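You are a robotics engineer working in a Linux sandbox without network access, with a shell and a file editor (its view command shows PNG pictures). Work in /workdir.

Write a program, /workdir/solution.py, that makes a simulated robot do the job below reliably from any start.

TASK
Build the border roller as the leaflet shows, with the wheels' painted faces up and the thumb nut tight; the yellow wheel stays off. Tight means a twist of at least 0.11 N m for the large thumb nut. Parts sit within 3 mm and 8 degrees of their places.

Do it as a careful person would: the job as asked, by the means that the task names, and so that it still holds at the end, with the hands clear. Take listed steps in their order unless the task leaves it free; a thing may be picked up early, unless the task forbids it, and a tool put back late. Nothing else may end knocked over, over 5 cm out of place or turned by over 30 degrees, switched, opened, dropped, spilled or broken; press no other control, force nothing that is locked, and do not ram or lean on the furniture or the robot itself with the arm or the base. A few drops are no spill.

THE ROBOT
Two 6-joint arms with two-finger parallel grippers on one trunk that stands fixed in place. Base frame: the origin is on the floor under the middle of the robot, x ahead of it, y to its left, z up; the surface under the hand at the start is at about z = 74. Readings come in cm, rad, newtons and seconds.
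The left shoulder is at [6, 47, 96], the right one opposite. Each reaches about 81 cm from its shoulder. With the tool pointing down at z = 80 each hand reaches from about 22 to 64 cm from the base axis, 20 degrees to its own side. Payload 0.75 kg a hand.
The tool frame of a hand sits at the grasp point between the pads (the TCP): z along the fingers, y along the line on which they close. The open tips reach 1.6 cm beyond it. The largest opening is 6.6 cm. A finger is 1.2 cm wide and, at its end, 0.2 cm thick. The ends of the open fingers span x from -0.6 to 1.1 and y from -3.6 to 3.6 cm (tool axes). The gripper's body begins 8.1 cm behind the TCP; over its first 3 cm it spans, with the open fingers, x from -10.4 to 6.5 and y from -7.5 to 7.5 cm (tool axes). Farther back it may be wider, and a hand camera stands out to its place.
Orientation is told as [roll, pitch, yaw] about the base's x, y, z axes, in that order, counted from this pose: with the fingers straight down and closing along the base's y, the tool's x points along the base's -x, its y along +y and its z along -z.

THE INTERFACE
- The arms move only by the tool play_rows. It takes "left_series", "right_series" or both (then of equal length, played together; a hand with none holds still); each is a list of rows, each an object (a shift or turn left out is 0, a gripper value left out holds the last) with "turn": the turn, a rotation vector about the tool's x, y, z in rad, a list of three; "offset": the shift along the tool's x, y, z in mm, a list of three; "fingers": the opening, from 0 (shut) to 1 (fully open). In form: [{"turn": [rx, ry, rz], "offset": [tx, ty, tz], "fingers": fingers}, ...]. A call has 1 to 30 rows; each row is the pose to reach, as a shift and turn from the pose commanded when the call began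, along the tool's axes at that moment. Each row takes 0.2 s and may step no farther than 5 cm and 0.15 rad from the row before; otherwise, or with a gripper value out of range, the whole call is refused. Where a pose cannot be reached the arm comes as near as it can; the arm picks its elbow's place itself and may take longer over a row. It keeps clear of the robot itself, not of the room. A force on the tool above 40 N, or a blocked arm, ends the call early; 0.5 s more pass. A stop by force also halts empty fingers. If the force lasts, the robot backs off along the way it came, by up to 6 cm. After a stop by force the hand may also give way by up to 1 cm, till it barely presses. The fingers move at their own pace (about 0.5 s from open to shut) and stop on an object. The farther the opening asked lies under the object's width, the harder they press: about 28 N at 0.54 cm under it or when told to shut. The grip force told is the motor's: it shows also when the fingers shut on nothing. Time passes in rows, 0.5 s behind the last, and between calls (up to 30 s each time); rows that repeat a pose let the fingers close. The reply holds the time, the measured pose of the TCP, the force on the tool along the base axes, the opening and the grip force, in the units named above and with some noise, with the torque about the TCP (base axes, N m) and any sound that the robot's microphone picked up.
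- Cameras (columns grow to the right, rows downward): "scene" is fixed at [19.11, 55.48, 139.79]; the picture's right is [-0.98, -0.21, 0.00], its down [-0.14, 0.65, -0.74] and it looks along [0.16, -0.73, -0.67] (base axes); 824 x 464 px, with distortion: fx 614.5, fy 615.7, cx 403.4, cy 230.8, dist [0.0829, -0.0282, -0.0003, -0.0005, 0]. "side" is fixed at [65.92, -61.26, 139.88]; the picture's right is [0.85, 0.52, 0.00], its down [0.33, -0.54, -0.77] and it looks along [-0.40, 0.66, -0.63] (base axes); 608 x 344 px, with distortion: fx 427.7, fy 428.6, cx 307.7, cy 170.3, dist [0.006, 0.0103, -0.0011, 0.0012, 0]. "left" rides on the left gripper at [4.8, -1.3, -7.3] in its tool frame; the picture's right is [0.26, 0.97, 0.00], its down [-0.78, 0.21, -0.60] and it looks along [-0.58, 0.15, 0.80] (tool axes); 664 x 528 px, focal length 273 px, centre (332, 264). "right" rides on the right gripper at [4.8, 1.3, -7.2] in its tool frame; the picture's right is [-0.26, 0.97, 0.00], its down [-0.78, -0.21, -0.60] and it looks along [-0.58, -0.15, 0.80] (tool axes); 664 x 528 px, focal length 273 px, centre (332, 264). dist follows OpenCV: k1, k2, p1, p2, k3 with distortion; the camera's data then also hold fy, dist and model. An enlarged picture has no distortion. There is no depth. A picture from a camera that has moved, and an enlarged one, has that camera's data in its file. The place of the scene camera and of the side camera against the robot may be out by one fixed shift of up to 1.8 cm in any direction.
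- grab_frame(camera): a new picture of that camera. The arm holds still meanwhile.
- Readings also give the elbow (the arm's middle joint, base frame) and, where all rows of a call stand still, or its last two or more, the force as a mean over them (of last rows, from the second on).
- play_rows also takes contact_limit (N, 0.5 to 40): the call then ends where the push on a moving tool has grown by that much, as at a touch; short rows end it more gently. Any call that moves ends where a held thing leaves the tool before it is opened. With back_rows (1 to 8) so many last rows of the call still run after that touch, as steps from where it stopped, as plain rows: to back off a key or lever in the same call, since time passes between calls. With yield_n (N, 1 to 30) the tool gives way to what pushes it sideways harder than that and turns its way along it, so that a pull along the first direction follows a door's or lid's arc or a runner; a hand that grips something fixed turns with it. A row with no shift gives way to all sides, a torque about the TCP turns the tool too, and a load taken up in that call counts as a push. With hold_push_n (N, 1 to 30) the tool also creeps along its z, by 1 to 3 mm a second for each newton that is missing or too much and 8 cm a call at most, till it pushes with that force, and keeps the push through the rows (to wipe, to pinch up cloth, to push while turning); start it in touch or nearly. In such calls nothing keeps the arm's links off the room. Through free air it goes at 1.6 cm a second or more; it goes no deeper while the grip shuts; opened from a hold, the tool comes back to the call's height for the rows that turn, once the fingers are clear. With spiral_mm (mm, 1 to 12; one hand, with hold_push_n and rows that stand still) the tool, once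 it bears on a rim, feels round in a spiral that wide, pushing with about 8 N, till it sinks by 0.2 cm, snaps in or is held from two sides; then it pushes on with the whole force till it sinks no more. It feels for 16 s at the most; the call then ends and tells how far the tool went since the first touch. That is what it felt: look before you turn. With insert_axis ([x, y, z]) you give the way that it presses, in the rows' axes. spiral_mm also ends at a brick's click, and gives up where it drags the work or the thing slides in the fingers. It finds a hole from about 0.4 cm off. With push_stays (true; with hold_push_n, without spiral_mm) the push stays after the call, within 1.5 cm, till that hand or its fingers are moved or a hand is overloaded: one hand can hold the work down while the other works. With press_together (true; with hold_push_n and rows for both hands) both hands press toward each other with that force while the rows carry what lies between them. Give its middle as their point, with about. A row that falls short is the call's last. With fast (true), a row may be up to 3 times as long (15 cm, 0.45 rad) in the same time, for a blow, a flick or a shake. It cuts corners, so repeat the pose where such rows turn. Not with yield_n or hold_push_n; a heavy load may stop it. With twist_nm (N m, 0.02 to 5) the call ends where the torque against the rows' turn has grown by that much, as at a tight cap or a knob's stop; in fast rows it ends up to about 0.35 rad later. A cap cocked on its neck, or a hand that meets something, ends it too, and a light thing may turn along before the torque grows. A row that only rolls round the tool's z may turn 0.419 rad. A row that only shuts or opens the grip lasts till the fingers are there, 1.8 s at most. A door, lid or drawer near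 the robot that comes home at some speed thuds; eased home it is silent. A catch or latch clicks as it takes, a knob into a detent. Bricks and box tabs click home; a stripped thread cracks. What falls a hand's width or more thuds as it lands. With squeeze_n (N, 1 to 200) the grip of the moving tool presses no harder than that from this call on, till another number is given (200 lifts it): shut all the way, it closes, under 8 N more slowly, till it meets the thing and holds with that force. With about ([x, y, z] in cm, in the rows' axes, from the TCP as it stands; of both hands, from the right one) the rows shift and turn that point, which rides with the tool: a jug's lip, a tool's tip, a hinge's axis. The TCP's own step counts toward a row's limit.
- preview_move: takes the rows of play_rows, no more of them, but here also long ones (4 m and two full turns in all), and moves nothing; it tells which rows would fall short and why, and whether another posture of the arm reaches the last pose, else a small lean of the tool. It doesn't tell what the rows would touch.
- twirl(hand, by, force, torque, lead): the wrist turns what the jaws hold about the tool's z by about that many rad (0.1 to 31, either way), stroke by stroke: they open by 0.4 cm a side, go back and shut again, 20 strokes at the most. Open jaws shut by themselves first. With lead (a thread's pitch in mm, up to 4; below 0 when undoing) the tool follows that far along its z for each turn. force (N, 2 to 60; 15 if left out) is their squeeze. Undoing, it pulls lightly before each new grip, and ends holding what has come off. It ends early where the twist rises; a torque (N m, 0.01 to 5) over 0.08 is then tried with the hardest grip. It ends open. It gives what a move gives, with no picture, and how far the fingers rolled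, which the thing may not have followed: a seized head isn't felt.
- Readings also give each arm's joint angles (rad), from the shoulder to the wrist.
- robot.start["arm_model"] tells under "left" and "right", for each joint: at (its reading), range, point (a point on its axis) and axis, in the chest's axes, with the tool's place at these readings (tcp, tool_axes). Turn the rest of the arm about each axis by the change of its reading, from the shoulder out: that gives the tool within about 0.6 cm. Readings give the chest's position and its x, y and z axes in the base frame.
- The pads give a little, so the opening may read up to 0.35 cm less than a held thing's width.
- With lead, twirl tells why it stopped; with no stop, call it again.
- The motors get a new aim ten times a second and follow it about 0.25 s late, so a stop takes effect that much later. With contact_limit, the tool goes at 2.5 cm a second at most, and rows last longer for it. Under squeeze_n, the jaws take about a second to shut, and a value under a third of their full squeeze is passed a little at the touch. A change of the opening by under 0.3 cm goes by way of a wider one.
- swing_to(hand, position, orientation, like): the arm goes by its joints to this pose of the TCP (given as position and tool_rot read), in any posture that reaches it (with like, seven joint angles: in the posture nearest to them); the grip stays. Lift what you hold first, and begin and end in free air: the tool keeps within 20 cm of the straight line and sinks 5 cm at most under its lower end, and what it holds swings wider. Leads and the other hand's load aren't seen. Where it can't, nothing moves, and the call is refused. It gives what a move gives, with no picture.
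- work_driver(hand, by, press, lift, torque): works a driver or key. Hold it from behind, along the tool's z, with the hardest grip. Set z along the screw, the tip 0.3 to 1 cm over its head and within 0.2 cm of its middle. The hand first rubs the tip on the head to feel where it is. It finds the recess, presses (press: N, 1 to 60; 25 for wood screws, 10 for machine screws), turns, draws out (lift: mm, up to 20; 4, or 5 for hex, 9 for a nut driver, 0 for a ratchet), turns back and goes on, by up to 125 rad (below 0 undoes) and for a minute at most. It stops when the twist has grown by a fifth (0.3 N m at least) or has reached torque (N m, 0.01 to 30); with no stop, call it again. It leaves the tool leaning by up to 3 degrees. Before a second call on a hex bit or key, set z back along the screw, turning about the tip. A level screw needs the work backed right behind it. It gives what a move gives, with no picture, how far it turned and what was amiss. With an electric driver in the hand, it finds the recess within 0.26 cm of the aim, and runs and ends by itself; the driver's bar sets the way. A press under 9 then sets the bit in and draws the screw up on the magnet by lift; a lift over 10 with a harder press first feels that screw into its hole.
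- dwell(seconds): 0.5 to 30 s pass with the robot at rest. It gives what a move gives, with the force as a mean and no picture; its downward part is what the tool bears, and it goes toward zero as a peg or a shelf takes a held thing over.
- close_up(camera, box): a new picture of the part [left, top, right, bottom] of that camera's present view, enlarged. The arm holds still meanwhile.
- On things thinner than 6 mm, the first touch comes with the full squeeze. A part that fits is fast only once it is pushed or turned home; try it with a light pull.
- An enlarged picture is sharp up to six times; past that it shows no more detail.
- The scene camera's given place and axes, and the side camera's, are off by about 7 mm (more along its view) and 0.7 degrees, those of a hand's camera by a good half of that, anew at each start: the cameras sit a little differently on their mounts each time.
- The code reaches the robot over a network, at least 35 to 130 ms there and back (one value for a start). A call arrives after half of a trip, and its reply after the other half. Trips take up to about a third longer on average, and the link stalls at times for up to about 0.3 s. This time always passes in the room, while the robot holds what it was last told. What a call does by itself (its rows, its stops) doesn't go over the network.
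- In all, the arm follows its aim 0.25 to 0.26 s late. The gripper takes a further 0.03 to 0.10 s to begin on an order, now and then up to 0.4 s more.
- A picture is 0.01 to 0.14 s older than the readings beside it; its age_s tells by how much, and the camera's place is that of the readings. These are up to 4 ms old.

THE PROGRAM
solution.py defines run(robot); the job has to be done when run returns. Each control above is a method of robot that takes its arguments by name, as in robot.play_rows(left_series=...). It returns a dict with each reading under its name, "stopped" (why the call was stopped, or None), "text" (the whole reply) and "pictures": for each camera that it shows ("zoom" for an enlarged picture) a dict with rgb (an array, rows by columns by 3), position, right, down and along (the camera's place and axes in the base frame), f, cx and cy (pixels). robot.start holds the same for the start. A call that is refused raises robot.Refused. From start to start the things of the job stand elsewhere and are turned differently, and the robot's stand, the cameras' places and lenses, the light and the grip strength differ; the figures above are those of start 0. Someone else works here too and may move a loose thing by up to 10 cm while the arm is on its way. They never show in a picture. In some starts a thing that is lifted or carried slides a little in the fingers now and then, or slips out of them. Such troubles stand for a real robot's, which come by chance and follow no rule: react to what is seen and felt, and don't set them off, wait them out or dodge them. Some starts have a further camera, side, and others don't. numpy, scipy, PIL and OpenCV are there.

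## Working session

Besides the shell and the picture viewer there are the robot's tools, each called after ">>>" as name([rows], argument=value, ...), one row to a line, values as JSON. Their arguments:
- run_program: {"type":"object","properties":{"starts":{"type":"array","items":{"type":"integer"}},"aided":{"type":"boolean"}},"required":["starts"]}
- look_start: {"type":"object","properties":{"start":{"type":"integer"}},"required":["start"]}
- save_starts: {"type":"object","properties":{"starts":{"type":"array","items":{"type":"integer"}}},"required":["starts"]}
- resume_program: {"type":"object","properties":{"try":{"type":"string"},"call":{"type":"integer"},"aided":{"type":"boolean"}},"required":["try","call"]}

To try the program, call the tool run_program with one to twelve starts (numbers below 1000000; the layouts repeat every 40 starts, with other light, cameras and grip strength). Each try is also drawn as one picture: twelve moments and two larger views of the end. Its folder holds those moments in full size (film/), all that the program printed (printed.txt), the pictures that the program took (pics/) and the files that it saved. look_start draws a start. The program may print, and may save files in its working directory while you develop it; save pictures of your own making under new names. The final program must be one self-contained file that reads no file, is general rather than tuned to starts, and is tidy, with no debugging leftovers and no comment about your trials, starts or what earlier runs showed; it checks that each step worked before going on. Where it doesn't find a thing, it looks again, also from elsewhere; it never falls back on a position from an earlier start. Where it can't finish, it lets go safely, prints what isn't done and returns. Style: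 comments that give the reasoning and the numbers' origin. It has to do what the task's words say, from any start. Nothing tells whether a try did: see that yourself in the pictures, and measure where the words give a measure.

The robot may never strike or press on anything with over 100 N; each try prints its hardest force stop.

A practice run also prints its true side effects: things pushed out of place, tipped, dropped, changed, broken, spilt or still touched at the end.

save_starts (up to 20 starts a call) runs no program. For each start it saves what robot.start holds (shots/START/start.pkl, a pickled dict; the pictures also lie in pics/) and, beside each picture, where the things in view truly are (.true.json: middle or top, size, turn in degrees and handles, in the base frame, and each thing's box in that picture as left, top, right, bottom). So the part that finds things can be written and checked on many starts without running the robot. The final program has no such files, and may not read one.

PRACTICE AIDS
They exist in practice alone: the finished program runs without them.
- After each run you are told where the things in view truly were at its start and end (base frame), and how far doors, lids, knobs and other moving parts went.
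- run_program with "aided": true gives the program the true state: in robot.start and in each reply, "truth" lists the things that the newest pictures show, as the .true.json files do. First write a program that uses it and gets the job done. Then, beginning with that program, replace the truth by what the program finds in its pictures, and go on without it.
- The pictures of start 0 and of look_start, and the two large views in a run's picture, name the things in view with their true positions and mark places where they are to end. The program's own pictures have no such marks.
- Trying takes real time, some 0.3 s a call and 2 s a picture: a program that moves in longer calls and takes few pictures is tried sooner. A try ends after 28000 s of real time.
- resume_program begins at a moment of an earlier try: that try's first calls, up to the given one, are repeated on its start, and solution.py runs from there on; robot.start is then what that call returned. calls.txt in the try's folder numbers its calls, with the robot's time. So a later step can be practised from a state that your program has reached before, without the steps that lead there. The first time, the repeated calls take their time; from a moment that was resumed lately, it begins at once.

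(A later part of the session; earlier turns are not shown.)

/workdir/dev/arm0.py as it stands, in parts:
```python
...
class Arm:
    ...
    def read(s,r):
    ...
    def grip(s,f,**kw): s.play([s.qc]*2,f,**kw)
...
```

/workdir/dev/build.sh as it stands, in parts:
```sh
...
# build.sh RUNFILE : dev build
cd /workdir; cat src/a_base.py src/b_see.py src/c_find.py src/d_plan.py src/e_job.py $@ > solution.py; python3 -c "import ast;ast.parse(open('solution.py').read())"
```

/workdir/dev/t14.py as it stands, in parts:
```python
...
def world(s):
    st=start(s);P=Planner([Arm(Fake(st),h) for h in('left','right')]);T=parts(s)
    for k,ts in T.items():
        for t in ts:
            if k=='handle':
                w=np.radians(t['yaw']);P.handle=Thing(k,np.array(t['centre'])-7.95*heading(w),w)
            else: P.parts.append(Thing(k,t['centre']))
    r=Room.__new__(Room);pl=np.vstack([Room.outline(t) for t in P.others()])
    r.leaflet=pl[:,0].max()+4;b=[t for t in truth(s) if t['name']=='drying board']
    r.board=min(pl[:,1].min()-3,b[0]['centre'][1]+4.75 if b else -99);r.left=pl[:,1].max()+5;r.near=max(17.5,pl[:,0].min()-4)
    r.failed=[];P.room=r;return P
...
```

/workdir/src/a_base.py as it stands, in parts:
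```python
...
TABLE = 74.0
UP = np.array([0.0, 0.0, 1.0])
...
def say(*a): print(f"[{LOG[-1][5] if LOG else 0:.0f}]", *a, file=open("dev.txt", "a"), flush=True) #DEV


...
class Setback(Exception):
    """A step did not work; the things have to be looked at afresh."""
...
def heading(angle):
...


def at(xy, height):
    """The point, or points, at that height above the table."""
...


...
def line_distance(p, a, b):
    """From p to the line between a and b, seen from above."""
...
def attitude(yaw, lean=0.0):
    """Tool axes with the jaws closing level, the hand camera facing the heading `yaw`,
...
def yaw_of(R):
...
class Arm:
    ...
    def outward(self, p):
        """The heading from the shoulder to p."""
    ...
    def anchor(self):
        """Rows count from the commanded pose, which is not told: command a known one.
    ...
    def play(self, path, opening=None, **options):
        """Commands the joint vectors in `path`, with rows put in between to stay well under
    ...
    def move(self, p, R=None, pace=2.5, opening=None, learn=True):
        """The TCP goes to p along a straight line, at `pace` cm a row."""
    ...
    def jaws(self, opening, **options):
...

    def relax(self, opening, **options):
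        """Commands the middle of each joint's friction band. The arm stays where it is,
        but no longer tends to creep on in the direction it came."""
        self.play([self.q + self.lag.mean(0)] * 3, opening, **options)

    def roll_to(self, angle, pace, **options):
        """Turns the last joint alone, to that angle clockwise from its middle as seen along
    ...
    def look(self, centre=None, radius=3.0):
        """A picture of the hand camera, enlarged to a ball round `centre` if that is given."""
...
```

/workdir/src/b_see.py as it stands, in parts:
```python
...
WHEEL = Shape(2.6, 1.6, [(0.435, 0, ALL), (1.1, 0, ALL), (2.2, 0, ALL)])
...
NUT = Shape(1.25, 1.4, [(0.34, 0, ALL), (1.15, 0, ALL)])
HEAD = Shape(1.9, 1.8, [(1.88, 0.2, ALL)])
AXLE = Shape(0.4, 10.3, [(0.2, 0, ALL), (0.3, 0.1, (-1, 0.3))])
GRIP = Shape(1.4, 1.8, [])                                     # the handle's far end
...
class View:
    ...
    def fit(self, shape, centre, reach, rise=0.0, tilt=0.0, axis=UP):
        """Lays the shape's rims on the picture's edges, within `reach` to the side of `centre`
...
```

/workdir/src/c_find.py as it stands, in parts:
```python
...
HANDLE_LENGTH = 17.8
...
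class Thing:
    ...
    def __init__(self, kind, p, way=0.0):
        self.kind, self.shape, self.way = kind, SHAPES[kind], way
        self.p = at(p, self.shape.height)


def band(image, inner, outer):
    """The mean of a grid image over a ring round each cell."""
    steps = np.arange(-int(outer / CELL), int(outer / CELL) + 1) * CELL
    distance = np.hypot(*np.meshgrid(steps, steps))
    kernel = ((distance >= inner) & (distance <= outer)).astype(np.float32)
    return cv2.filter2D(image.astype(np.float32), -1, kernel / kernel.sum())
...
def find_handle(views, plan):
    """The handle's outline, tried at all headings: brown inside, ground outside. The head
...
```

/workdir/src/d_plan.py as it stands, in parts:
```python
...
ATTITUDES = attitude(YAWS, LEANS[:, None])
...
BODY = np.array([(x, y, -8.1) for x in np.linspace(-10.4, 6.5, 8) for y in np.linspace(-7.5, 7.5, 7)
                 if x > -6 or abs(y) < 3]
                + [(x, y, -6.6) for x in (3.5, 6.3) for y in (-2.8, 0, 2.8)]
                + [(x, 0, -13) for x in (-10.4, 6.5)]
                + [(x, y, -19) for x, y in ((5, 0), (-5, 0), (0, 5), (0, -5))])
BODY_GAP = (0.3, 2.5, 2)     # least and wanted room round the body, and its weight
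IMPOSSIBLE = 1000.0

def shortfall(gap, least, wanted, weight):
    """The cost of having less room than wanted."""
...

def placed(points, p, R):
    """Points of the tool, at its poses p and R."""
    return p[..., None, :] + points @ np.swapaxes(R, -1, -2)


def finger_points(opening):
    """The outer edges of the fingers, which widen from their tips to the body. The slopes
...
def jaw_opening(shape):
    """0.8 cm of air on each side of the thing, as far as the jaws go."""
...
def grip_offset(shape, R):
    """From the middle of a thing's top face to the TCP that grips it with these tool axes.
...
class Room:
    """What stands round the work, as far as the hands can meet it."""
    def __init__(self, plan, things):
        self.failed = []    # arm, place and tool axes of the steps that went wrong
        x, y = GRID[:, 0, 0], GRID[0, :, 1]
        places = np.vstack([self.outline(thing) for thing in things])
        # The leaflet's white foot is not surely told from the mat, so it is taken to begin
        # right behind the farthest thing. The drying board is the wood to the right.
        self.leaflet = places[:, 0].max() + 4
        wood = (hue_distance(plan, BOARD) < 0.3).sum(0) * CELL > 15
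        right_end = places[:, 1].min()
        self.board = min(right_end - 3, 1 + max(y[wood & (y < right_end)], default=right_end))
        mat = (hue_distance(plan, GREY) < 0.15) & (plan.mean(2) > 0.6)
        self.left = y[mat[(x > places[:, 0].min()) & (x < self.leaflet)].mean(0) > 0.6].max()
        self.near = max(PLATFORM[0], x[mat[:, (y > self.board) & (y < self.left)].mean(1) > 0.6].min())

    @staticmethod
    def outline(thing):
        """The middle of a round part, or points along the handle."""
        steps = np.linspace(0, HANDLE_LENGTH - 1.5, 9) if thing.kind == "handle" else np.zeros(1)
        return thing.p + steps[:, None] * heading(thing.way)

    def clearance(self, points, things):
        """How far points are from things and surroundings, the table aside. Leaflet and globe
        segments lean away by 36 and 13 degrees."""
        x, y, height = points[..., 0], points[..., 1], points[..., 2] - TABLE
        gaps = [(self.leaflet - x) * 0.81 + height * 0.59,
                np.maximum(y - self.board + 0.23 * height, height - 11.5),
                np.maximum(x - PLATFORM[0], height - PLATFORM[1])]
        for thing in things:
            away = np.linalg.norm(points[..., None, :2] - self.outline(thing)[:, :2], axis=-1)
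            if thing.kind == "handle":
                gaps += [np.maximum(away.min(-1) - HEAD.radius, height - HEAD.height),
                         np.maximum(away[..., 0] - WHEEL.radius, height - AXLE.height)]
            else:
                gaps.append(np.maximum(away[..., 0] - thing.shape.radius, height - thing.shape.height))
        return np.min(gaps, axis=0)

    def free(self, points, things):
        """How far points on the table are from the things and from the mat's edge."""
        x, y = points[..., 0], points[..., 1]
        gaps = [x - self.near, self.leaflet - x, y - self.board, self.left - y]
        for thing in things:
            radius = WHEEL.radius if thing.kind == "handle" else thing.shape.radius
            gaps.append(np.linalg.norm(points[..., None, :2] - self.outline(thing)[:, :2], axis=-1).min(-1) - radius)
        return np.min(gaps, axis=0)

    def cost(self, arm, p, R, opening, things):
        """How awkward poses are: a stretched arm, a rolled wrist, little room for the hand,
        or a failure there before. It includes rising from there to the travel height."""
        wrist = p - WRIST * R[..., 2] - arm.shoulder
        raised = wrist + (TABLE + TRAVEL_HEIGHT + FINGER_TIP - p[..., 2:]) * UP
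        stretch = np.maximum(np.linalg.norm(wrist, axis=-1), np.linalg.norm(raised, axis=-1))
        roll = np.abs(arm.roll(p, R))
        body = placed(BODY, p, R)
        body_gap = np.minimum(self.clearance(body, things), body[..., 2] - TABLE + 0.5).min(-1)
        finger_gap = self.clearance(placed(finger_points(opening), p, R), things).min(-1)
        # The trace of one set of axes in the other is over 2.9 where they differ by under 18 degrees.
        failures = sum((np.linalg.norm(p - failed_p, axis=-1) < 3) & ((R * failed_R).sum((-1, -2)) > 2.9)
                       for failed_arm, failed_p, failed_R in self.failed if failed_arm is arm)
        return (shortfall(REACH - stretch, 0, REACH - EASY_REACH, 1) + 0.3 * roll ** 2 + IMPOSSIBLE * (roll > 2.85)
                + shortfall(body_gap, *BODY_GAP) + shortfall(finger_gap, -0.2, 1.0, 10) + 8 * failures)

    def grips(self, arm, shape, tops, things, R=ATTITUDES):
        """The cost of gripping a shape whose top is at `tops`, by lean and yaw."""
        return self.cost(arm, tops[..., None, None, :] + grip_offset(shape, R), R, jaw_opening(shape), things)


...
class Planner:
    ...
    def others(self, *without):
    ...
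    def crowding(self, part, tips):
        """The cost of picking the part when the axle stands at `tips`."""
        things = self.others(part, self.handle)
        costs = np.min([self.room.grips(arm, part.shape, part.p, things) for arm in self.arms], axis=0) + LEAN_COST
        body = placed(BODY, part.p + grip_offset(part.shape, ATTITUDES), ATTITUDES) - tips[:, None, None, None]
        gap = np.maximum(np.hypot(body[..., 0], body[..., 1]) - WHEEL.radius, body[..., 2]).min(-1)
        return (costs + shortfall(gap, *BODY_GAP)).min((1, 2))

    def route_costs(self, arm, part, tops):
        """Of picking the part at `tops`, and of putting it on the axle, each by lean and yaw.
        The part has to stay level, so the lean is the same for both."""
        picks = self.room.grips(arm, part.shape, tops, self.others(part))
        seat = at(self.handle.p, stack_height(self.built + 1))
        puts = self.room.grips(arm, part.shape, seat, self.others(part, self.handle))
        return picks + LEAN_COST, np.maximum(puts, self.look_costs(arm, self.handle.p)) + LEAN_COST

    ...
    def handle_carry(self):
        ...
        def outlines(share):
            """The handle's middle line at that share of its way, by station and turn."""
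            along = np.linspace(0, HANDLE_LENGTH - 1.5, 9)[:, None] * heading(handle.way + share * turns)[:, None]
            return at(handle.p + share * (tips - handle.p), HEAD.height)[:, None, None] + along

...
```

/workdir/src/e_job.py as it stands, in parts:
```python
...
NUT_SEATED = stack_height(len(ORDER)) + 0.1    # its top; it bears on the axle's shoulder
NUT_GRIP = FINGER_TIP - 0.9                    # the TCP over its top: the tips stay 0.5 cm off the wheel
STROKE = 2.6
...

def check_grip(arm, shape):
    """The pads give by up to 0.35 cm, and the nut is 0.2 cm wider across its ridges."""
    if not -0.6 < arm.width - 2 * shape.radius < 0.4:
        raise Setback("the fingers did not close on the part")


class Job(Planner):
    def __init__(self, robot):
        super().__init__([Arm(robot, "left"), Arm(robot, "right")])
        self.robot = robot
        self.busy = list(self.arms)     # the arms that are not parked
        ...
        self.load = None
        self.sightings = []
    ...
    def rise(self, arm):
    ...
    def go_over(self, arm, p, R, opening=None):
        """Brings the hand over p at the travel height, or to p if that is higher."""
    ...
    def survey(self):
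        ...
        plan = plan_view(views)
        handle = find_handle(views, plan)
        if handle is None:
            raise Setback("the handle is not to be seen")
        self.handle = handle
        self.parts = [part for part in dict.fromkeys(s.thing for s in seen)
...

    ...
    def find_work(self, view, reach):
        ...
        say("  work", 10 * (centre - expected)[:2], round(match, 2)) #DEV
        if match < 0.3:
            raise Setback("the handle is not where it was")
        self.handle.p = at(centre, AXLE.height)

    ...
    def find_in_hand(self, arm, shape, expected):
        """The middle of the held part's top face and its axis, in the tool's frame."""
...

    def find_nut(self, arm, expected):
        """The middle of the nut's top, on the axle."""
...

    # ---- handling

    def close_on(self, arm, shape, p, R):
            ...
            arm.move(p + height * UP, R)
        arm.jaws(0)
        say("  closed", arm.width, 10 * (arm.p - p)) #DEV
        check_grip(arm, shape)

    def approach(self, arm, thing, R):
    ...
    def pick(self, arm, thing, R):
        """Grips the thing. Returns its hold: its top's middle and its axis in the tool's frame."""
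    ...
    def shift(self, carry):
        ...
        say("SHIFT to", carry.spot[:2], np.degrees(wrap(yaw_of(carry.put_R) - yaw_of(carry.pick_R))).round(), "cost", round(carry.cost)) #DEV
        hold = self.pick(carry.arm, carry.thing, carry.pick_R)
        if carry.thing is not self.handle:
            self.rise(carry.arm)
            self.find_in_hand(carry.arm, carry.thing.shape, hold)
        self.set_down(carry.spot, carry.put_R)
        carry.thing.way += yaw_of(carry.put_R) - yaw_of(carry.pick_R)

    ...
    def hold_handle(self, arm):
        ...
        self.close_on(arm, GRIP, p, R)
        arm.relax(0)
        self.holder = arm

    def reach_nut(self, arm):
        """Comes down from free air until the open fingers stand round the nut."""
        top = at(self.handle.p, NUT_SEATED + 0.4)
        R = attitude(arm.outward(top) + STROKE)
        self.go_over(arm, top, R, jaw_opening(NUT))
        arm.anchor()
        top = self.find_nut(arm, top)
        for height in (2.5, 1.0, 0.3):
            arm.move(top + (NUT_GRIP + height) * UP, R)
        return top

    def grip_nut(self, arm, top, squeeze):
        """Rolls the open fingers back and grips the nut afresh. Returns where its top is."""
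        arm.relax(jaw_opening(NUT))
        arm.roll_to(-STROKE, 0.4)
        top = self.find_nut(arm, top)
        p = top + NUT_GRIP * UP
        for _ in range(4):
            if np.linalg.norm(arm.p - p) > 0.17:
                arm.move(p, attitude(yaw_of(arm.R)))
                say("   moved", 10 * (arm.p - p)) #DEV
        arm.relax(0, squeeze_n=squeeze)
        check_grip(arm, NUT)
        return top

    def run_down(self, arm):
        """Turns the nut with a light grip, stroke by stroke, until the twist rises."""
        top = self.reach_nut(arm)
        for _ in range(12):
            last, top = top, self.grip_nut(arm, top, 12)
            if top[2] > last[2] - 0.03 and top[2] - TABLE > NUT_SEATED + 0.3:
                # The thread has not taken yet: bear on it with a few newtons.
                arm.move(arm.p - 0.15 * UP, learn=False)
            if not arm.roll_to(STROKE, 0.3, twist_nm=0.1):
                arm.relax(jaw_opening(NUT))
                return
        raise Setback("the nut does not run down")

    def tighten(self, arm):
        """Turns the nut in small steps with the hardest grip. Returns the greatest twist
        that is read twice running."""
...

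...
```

View /workdir/dev/m.png

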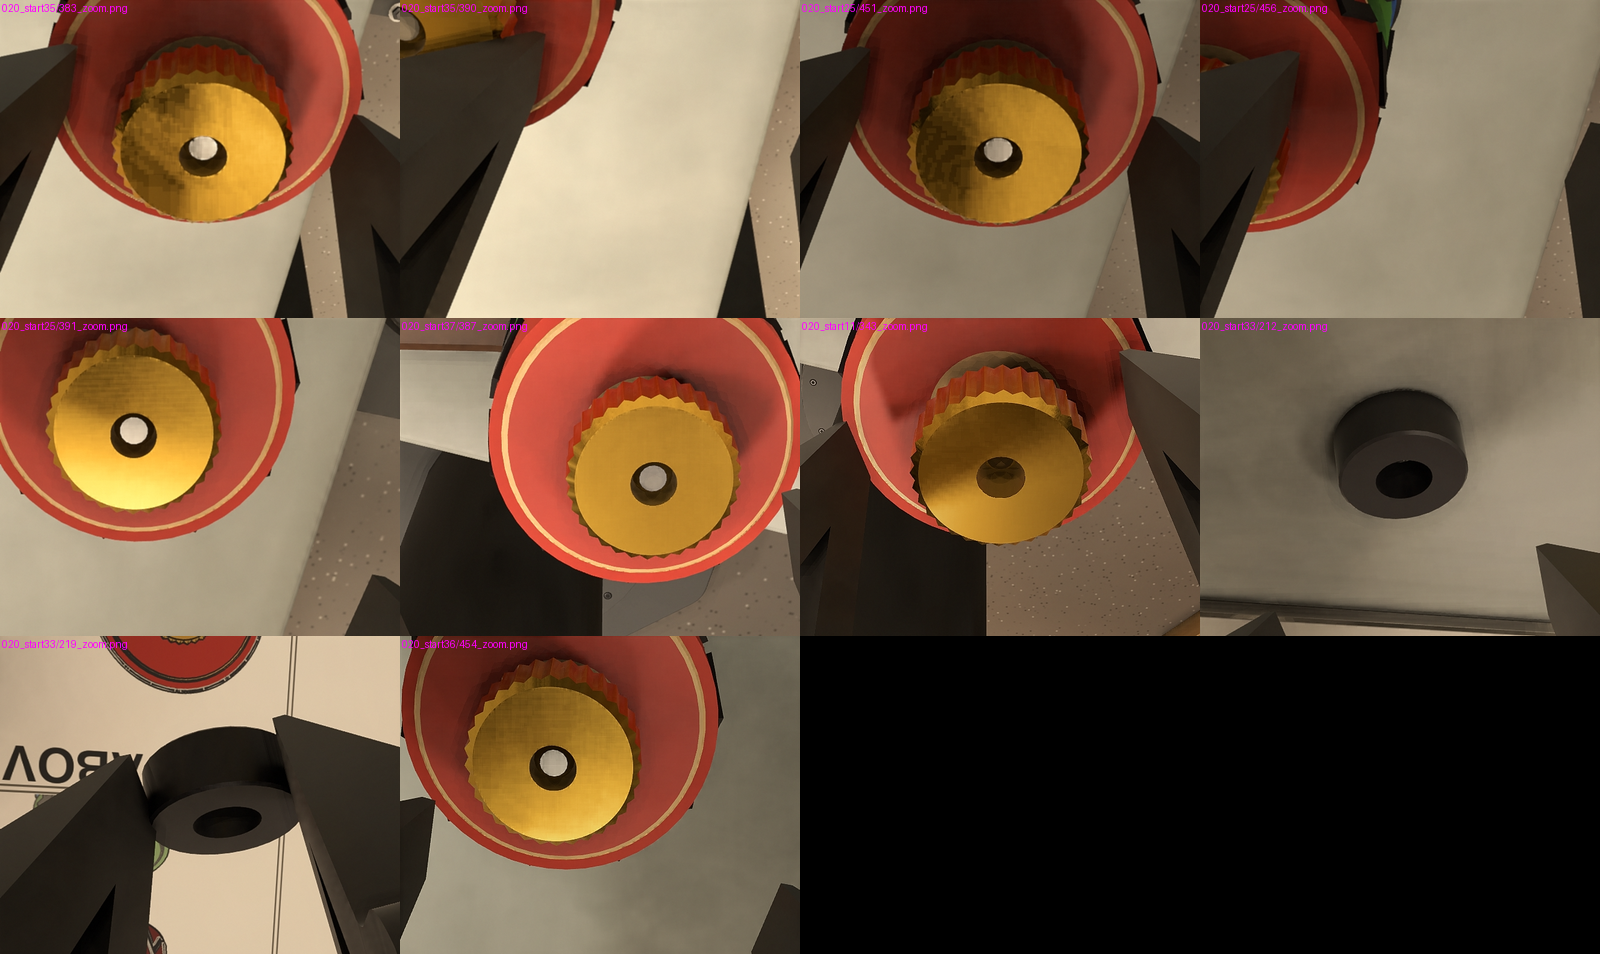

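```bash
cd /workdir; python3 - <<'E'
def sub(f,a,b,n=1):
    s=open(f).read(); assert s.count(a)>=1,(f,a); assert n!=1 or s.count(a)==1,(f,a,s.count(a)); open(f,'w').write(s.replace(a,b))
def cut(f,a,b,new):
    s=open(f).read(); i=s.index(a); j=s.index(b,i); open(f,'w').write(s[:i]+new+s[j:])
A='src/a_base.py';B='src/b_see.py';C='src/c_find.py';D='src/d_plan.py';J='src/e_job.py'
sub(A,'''    def relax(self, opening, **options):''','''    def relax(self):''')
sub(A,'''        self.play([self.q + self.lag.mean(0)] * 3, opening, **options)''','''        self.play([self.q + self.lag.mean(0)] * 2)''')
sub(C,'''        self.p = at(p, self.shape.height)

''','''        self.p = at(p, self.shape.height)

    @property
    def end(self):
        """The other end of its middle line, which for a round part is a point."""
        return self.p + (HANDLE_LENGTH - GRIP.radius if self.kind == "handle" else 1e-6) * heading(self.way)

''')
sub(D,'''        places = np.vstack([self.outline(thing) for thing in things])
''','''        places = np.vstack([(thing.p, thing.end) for thing in things])
''')
cut(D,'    @staticmethod\n    def outline','    def clearance','')
cut(D,'            away = np.linalg.norm(points[..., None, :2]','        return np.min(gaps, axis=0)','''            away = line_distance(points, thing.p, thing.end)
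            if thing.kind == "handle":
                gaps += [np.maximum(away - HEAD.radius, height - HEAD.height), stack_gap(points, thing.p)]
            else:
                gaps.append(np.maximum(away - thing.shape.radius, height - thing.shape.height))
''')
sub(D,'''            gaps.append(np.linalg.norm(points[..., None, :2] - self.outline(thing)[:, :2], axis=-1).min(-1) - radius)
''','''            gaps.append(line_distance(points, thing.p, thing.end) - radius)
''')
sub(D,'''def placed(points, p, R):''','''def stack_gap(points, tip):
    """From points to the stack under the axle's tip. A touch would topple it, so it counts
    as 1 cm wider than its wheels."""
    offset = points - tip
    return np.maximum(np.hypot(offset[..., 0], offset[..., 1]) - WHEEL.radius - 1, offset[..., 2])


def placed(points, p, R):''')
sub(D,'''BODY_GAP = (0.3, 2.5, 2)     # least and wanted room round the body, and its weight
''','''BODY_GAP, FINGER_GAP = (0.3, 2.5, 2), (-0.2, 1.0, 10)    # the least and the wanted room, and its weight
''')
sub(D,'shortfall(finger_gap, -0.2, 1.0, 10)','shortfall(finger_gap, *FINGER_GAP)')
sub(D,'''        return self.cost(arm, tops[..., None, None, :] + grip_offset(shape, R), R, jaw_opening(shape), things)
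''','''        if tops.ndim > 1:
            return np.array([self.grips(arm, shape, top, things, R) for top in tops])
        return self.cost(arm, tops + grip_offset(shape, R), R, jaw_opening(shape), things)
''')
cut(D,'        body = placed(BODY, part.p + grip_offset','    def route_costs','''        best = np.unravel_index(np.argsort(costs, axis=None)[:80], costs.shape)
        R = ATTITUDES[best]
        p = part.p + grip_offset(part.shape, R)
        body, fingers = (stack_gap(placed(points, p, R), tips[:, None, None]).min(-1)
                         for points in (BODY, finger_points(jaw_opening(part.shape))))
        return (costs[best] + shortfall(body, *BODY_GAP) + shortfall(fingers, *FINGER_GAP)).min(-1)

''')
sub(D,'np.linspace(0, HANDLE_LENGTH - 1.5, 9)[:, None] * heading(handle.way + share * turns)[:, None]','np.linspace(0, HANDLE_LENGTH - GRIP.radius, 9)[:, None] * heading(handle.way + share * turns)[:, None]')
sub('dev/t14.py','pl=np.vstack([Room.outline(t) for t in P.others()])','pl=np.vstack([(t.p,t.end) for t in P.others()])')

sub(J,'''        handle = find_handle(views, plan)
''','''        handle = find_handle(views, plan)
        for view in views:
            view.raw = view.rgb = None    # later calibrations need only their poses
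''')
sub(J,'''        if match < 0.3:
            raise Setback("the handle is not where it was")''','''        if match < 0.42:
            raise Setback("the handle is not where it was")''')
cut(J,'def check_grip','class Job','''def grip(arm, shape, **options):
    """Shuts the fingers, waiting again if they are late, and checks what they hold. The pads
    give by up to 0.35 cm."""
    for _ in range(3):
        arm.jaws(0, **options)
        if arm.width < 2 * shape.radius + 0.1:
            break
    say("  grip", arm.width) #DEV
    if not -0.6 < arm.width - 2 * shape.radius < 0.3:
        raise Setback("the fingers did not close on the part")


''')
sub(J,'''        arm.jaws(0)
        say("  closed", arm.width, 10 * (arm.p - p)) #DEV
        check_grip(arm, shape)
''','''        say("  closing", 10 * (arm.p - p)) #DEV
        grip(arm, shape)
''')
sub(J,'''        hold = self.pick(carry.arm, carry.thing, carry.pick_R)
        if carry.thing is not self.handle:
            self.rise(carry.arm)
            self.find_in_hand(carry.arm, carry.thing.shape, hold)
''','''        self.pick(carry.arm, carry.thing, carry.pick_R)
''')
sub(J,'        arm.relax(0)\n','        arm.relax()\n')
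cut(J,'    def find_nut(','    # ---- handling','''    def find_nut(self, arm, height, reach):
        """The middle of the nut's top, on the axle. The work gives a little in the hand that
        holds it, so its place is noted anew."""
        expected = at(self.handle.p, height)
        top, _, match = arm.look(expected, NUT.radius + reach + 0.4).fit(NUT, expected, reach, 0.6)
        say("  nut", 10 * (top - at(self.handle.p, NUT_SEATED)), round(match, 2)) #DEV
        if match < 0.5:
            raise Setback("the nut is not on the axle")
        self.handle.p = at(top, AXLE.height)
        return top

''')
cut(J,'    def reach_nut(','    def tighten(','''    def reach_nut(self, arm):
        """Comes down from free air until the open fingers stand round the nut."""
        R = attitude(arm.outward(self.handle.p) + STROKE)
        self.go_over(arm, self.handle.p, R, jaw_opening(NUT))
        arm.anchor()
        top = self.find_nut(arm, NUT_SEATED + 0.3, 1.2)
        for height in (2.5, 1.0, 0.3):
            arm.move(top + (NUT_GRIP + height) * UP, R)
        return top

    def grip_nut(self, arm, top, squeeze):
        """Rolls the open fingers back and grips the nut afresh. Returns where its top is."""
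        arm.relax()
        arm.roll_to(-STROKE, 0.4)
        top = self.find_nut(arm, top[2] - TABLE, 0.6)
        p = top + NUT_GRIP * UP
        for _ in range(4):
            if np.linalg.norm(arm.p - p) > 0.17:
                arm.move(p, attitude(yaw_of(arm.R)))
                say("   moved", 10 * (arm.p - p)) #DEV
        arm.relax()
        grip(arm, NUT, squeeze_n=squeeze)
        return top

    def run_down(self, arm):
        """Turns the nut stroke by stroke until the twist rises. The grip is light, but firm
        enough for twice the twist that ends the stroke."""
        top = self.reach_nut(arm)
        for _ in range(12):
            last, top = top, self.grip_nut(arm, top, 20)
            if top[2] > last[2] - 0.03 and top[2] - TABLE > NUT_SEATED + 0.3:
                # The thread has not taken yet: bear on it with a few newtons.
                arm.move(arm.p - 0.15 * UP, learn=False)
            free = arm.roll_to(STROKE, 0.3, twist_nm=0.1)
            if arm.width < NUT.radius:
                raise Setback("the fingers slipped off the nut")
            arm.jaws(jaw_opening(NUT))
            if not free:
                return
        raise Setback("the nut does not run down")

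''')
sub(J,'''        arm.relax(jaw_opening(NUT))
        say("  TWIST"''','''        arm.jaws(jaw_opening(NUT))
        say("  TWIST"''')
E
grep -n "relax\|outline(" src/*.py; cd dev;  /usr/bin/time -v python3 t14.py 38 36 33 5 21 2>&1 | grep "n=8\|Maximum res\|Error\|line"
```

```text
src/a_base.py:278:    def relax(self):
src/e_job.py:360:        arm.relax()
src/e_job.py:375:        arm.relax()
src/e_job.py:383:        arm.relax()
bash: line 255: /usr/bin/time: No such file or directory
```

```bash
cd /workdir; ls; ls runs | tail -20; wc -l src/*.py; cat dev/build.sh; cat dev/run1.py; cat dev/t14.py
```

```text
dev
pics
runs
shots
solution.py
src
start0
017_start0
017_start27
017_start31
017_start35
017_start4
017_start9
018_start27
019_start27
020_start11
020_start21
020_start25
020_start27
020_start30
020_start33
020_start35
020_start36
020_start37
020_start38
020_start49
020_start5
  312 src/a_base.py
  138 src/b_see.py
  191 src/c_find.py
  293 src/d_plan.py
  499 src/e_job.py
 1433 total
#!/bin/bash
# build.sh RUNFILE : dev build
cd /workdir; cat src/a_base.py src/b_see.py src/c_find.py src/d_plan.py src/e_job.py $@ > solution.py; python3 -c "import ast;ast.parse(open('solution.py').read())"


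_run = run
def run(robot):
    try:
        _run(robot)
    finally:
        pickle.dump((LOG, VIEWS, FITS), open("log.pkl", "wb"))
from off import *
import time
load_src(globals(),['a_base','b_see','c_find','d_plan'])
def desc(R): return f"{np.degrees(np.arctan2(-R[0, 1], R[1, 1])):.0f}/{np.degrees(np.arcsin(-R[2, 0])):.0f}"
def world(s):
    st=start(s);P=Planner([Arm(Fake(st),h) for h in('left','right')]);T=parts(s)
    for k,ts in T.items():
        for t in ts:
            if k=='handle':
                w=np.radians(t['yaw']);P.handle=Thing(k,np.array(t['centre'])-7.95*heading(w),w)
            else: P.parts.append(Thing(k,t['centre']))
    r=Room.__new__(Room);pl=np.vstack([(t.p,t.end) for t in P.others()])
    r.leaflet=pl[:,0].max()+4;b=[t for t in truth(s) if t['name']=='drying board']
    r.board=min(pl[:,1].min()-3,b[0]['centre'][1]+4.75 if b else -99);r.left=pl[:,1].max()+5;r.near=max(17.5,pl[:,0].min()-4)
    r.failed=[];P.room=r;return P
def sim(P,s):
    o=[f'{s} n={len(P.parts)} h={P.handle.p[:2].round()} {np.degrees(P.handle.way):.0f}'];t0=time.time()
    for k in range(3):
        c=P.handle_carry()
        if c is None: o.append(f'stay({P.stay:.0f})');break
        P.handle.way+=rot_vector(c.put_R@c.pick_R.T)[2];P.handle.p=c.spot
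        o.append(f'MOVE({P.stay:.0f}>{c.cost:.0f}) {c.arm.side[0]}{desc(c.pick_R)} to {c.spot[:2].round()} {np.degrees(wrap(P.handle.way)):.0f}')
    n=0
    while P.built<7 and n<14:
        n+=1
        if not any(p.kind==ORDER[P.built] for p in P.parts): o.append('missing');P.built+=1;continue
        c=P.next_carry();o.append(f'{c.thing.kind[:2]}{">" if c.spot is not None else ":"}{c.arm.side[0]}{desc(c.pick_R).split("/")[1]}({c.cost:.0f})')
        if c.spot is None: P.parts.remove(c.thing);P.built+=1
        else: c.thing.p=c.spot
    print(*o,f'{time.time()-t0:.0f}s',flush=True)
if __name__=='__main__':
    for s in map(int,sys.argv[1:]): sim(world(s),s)
```

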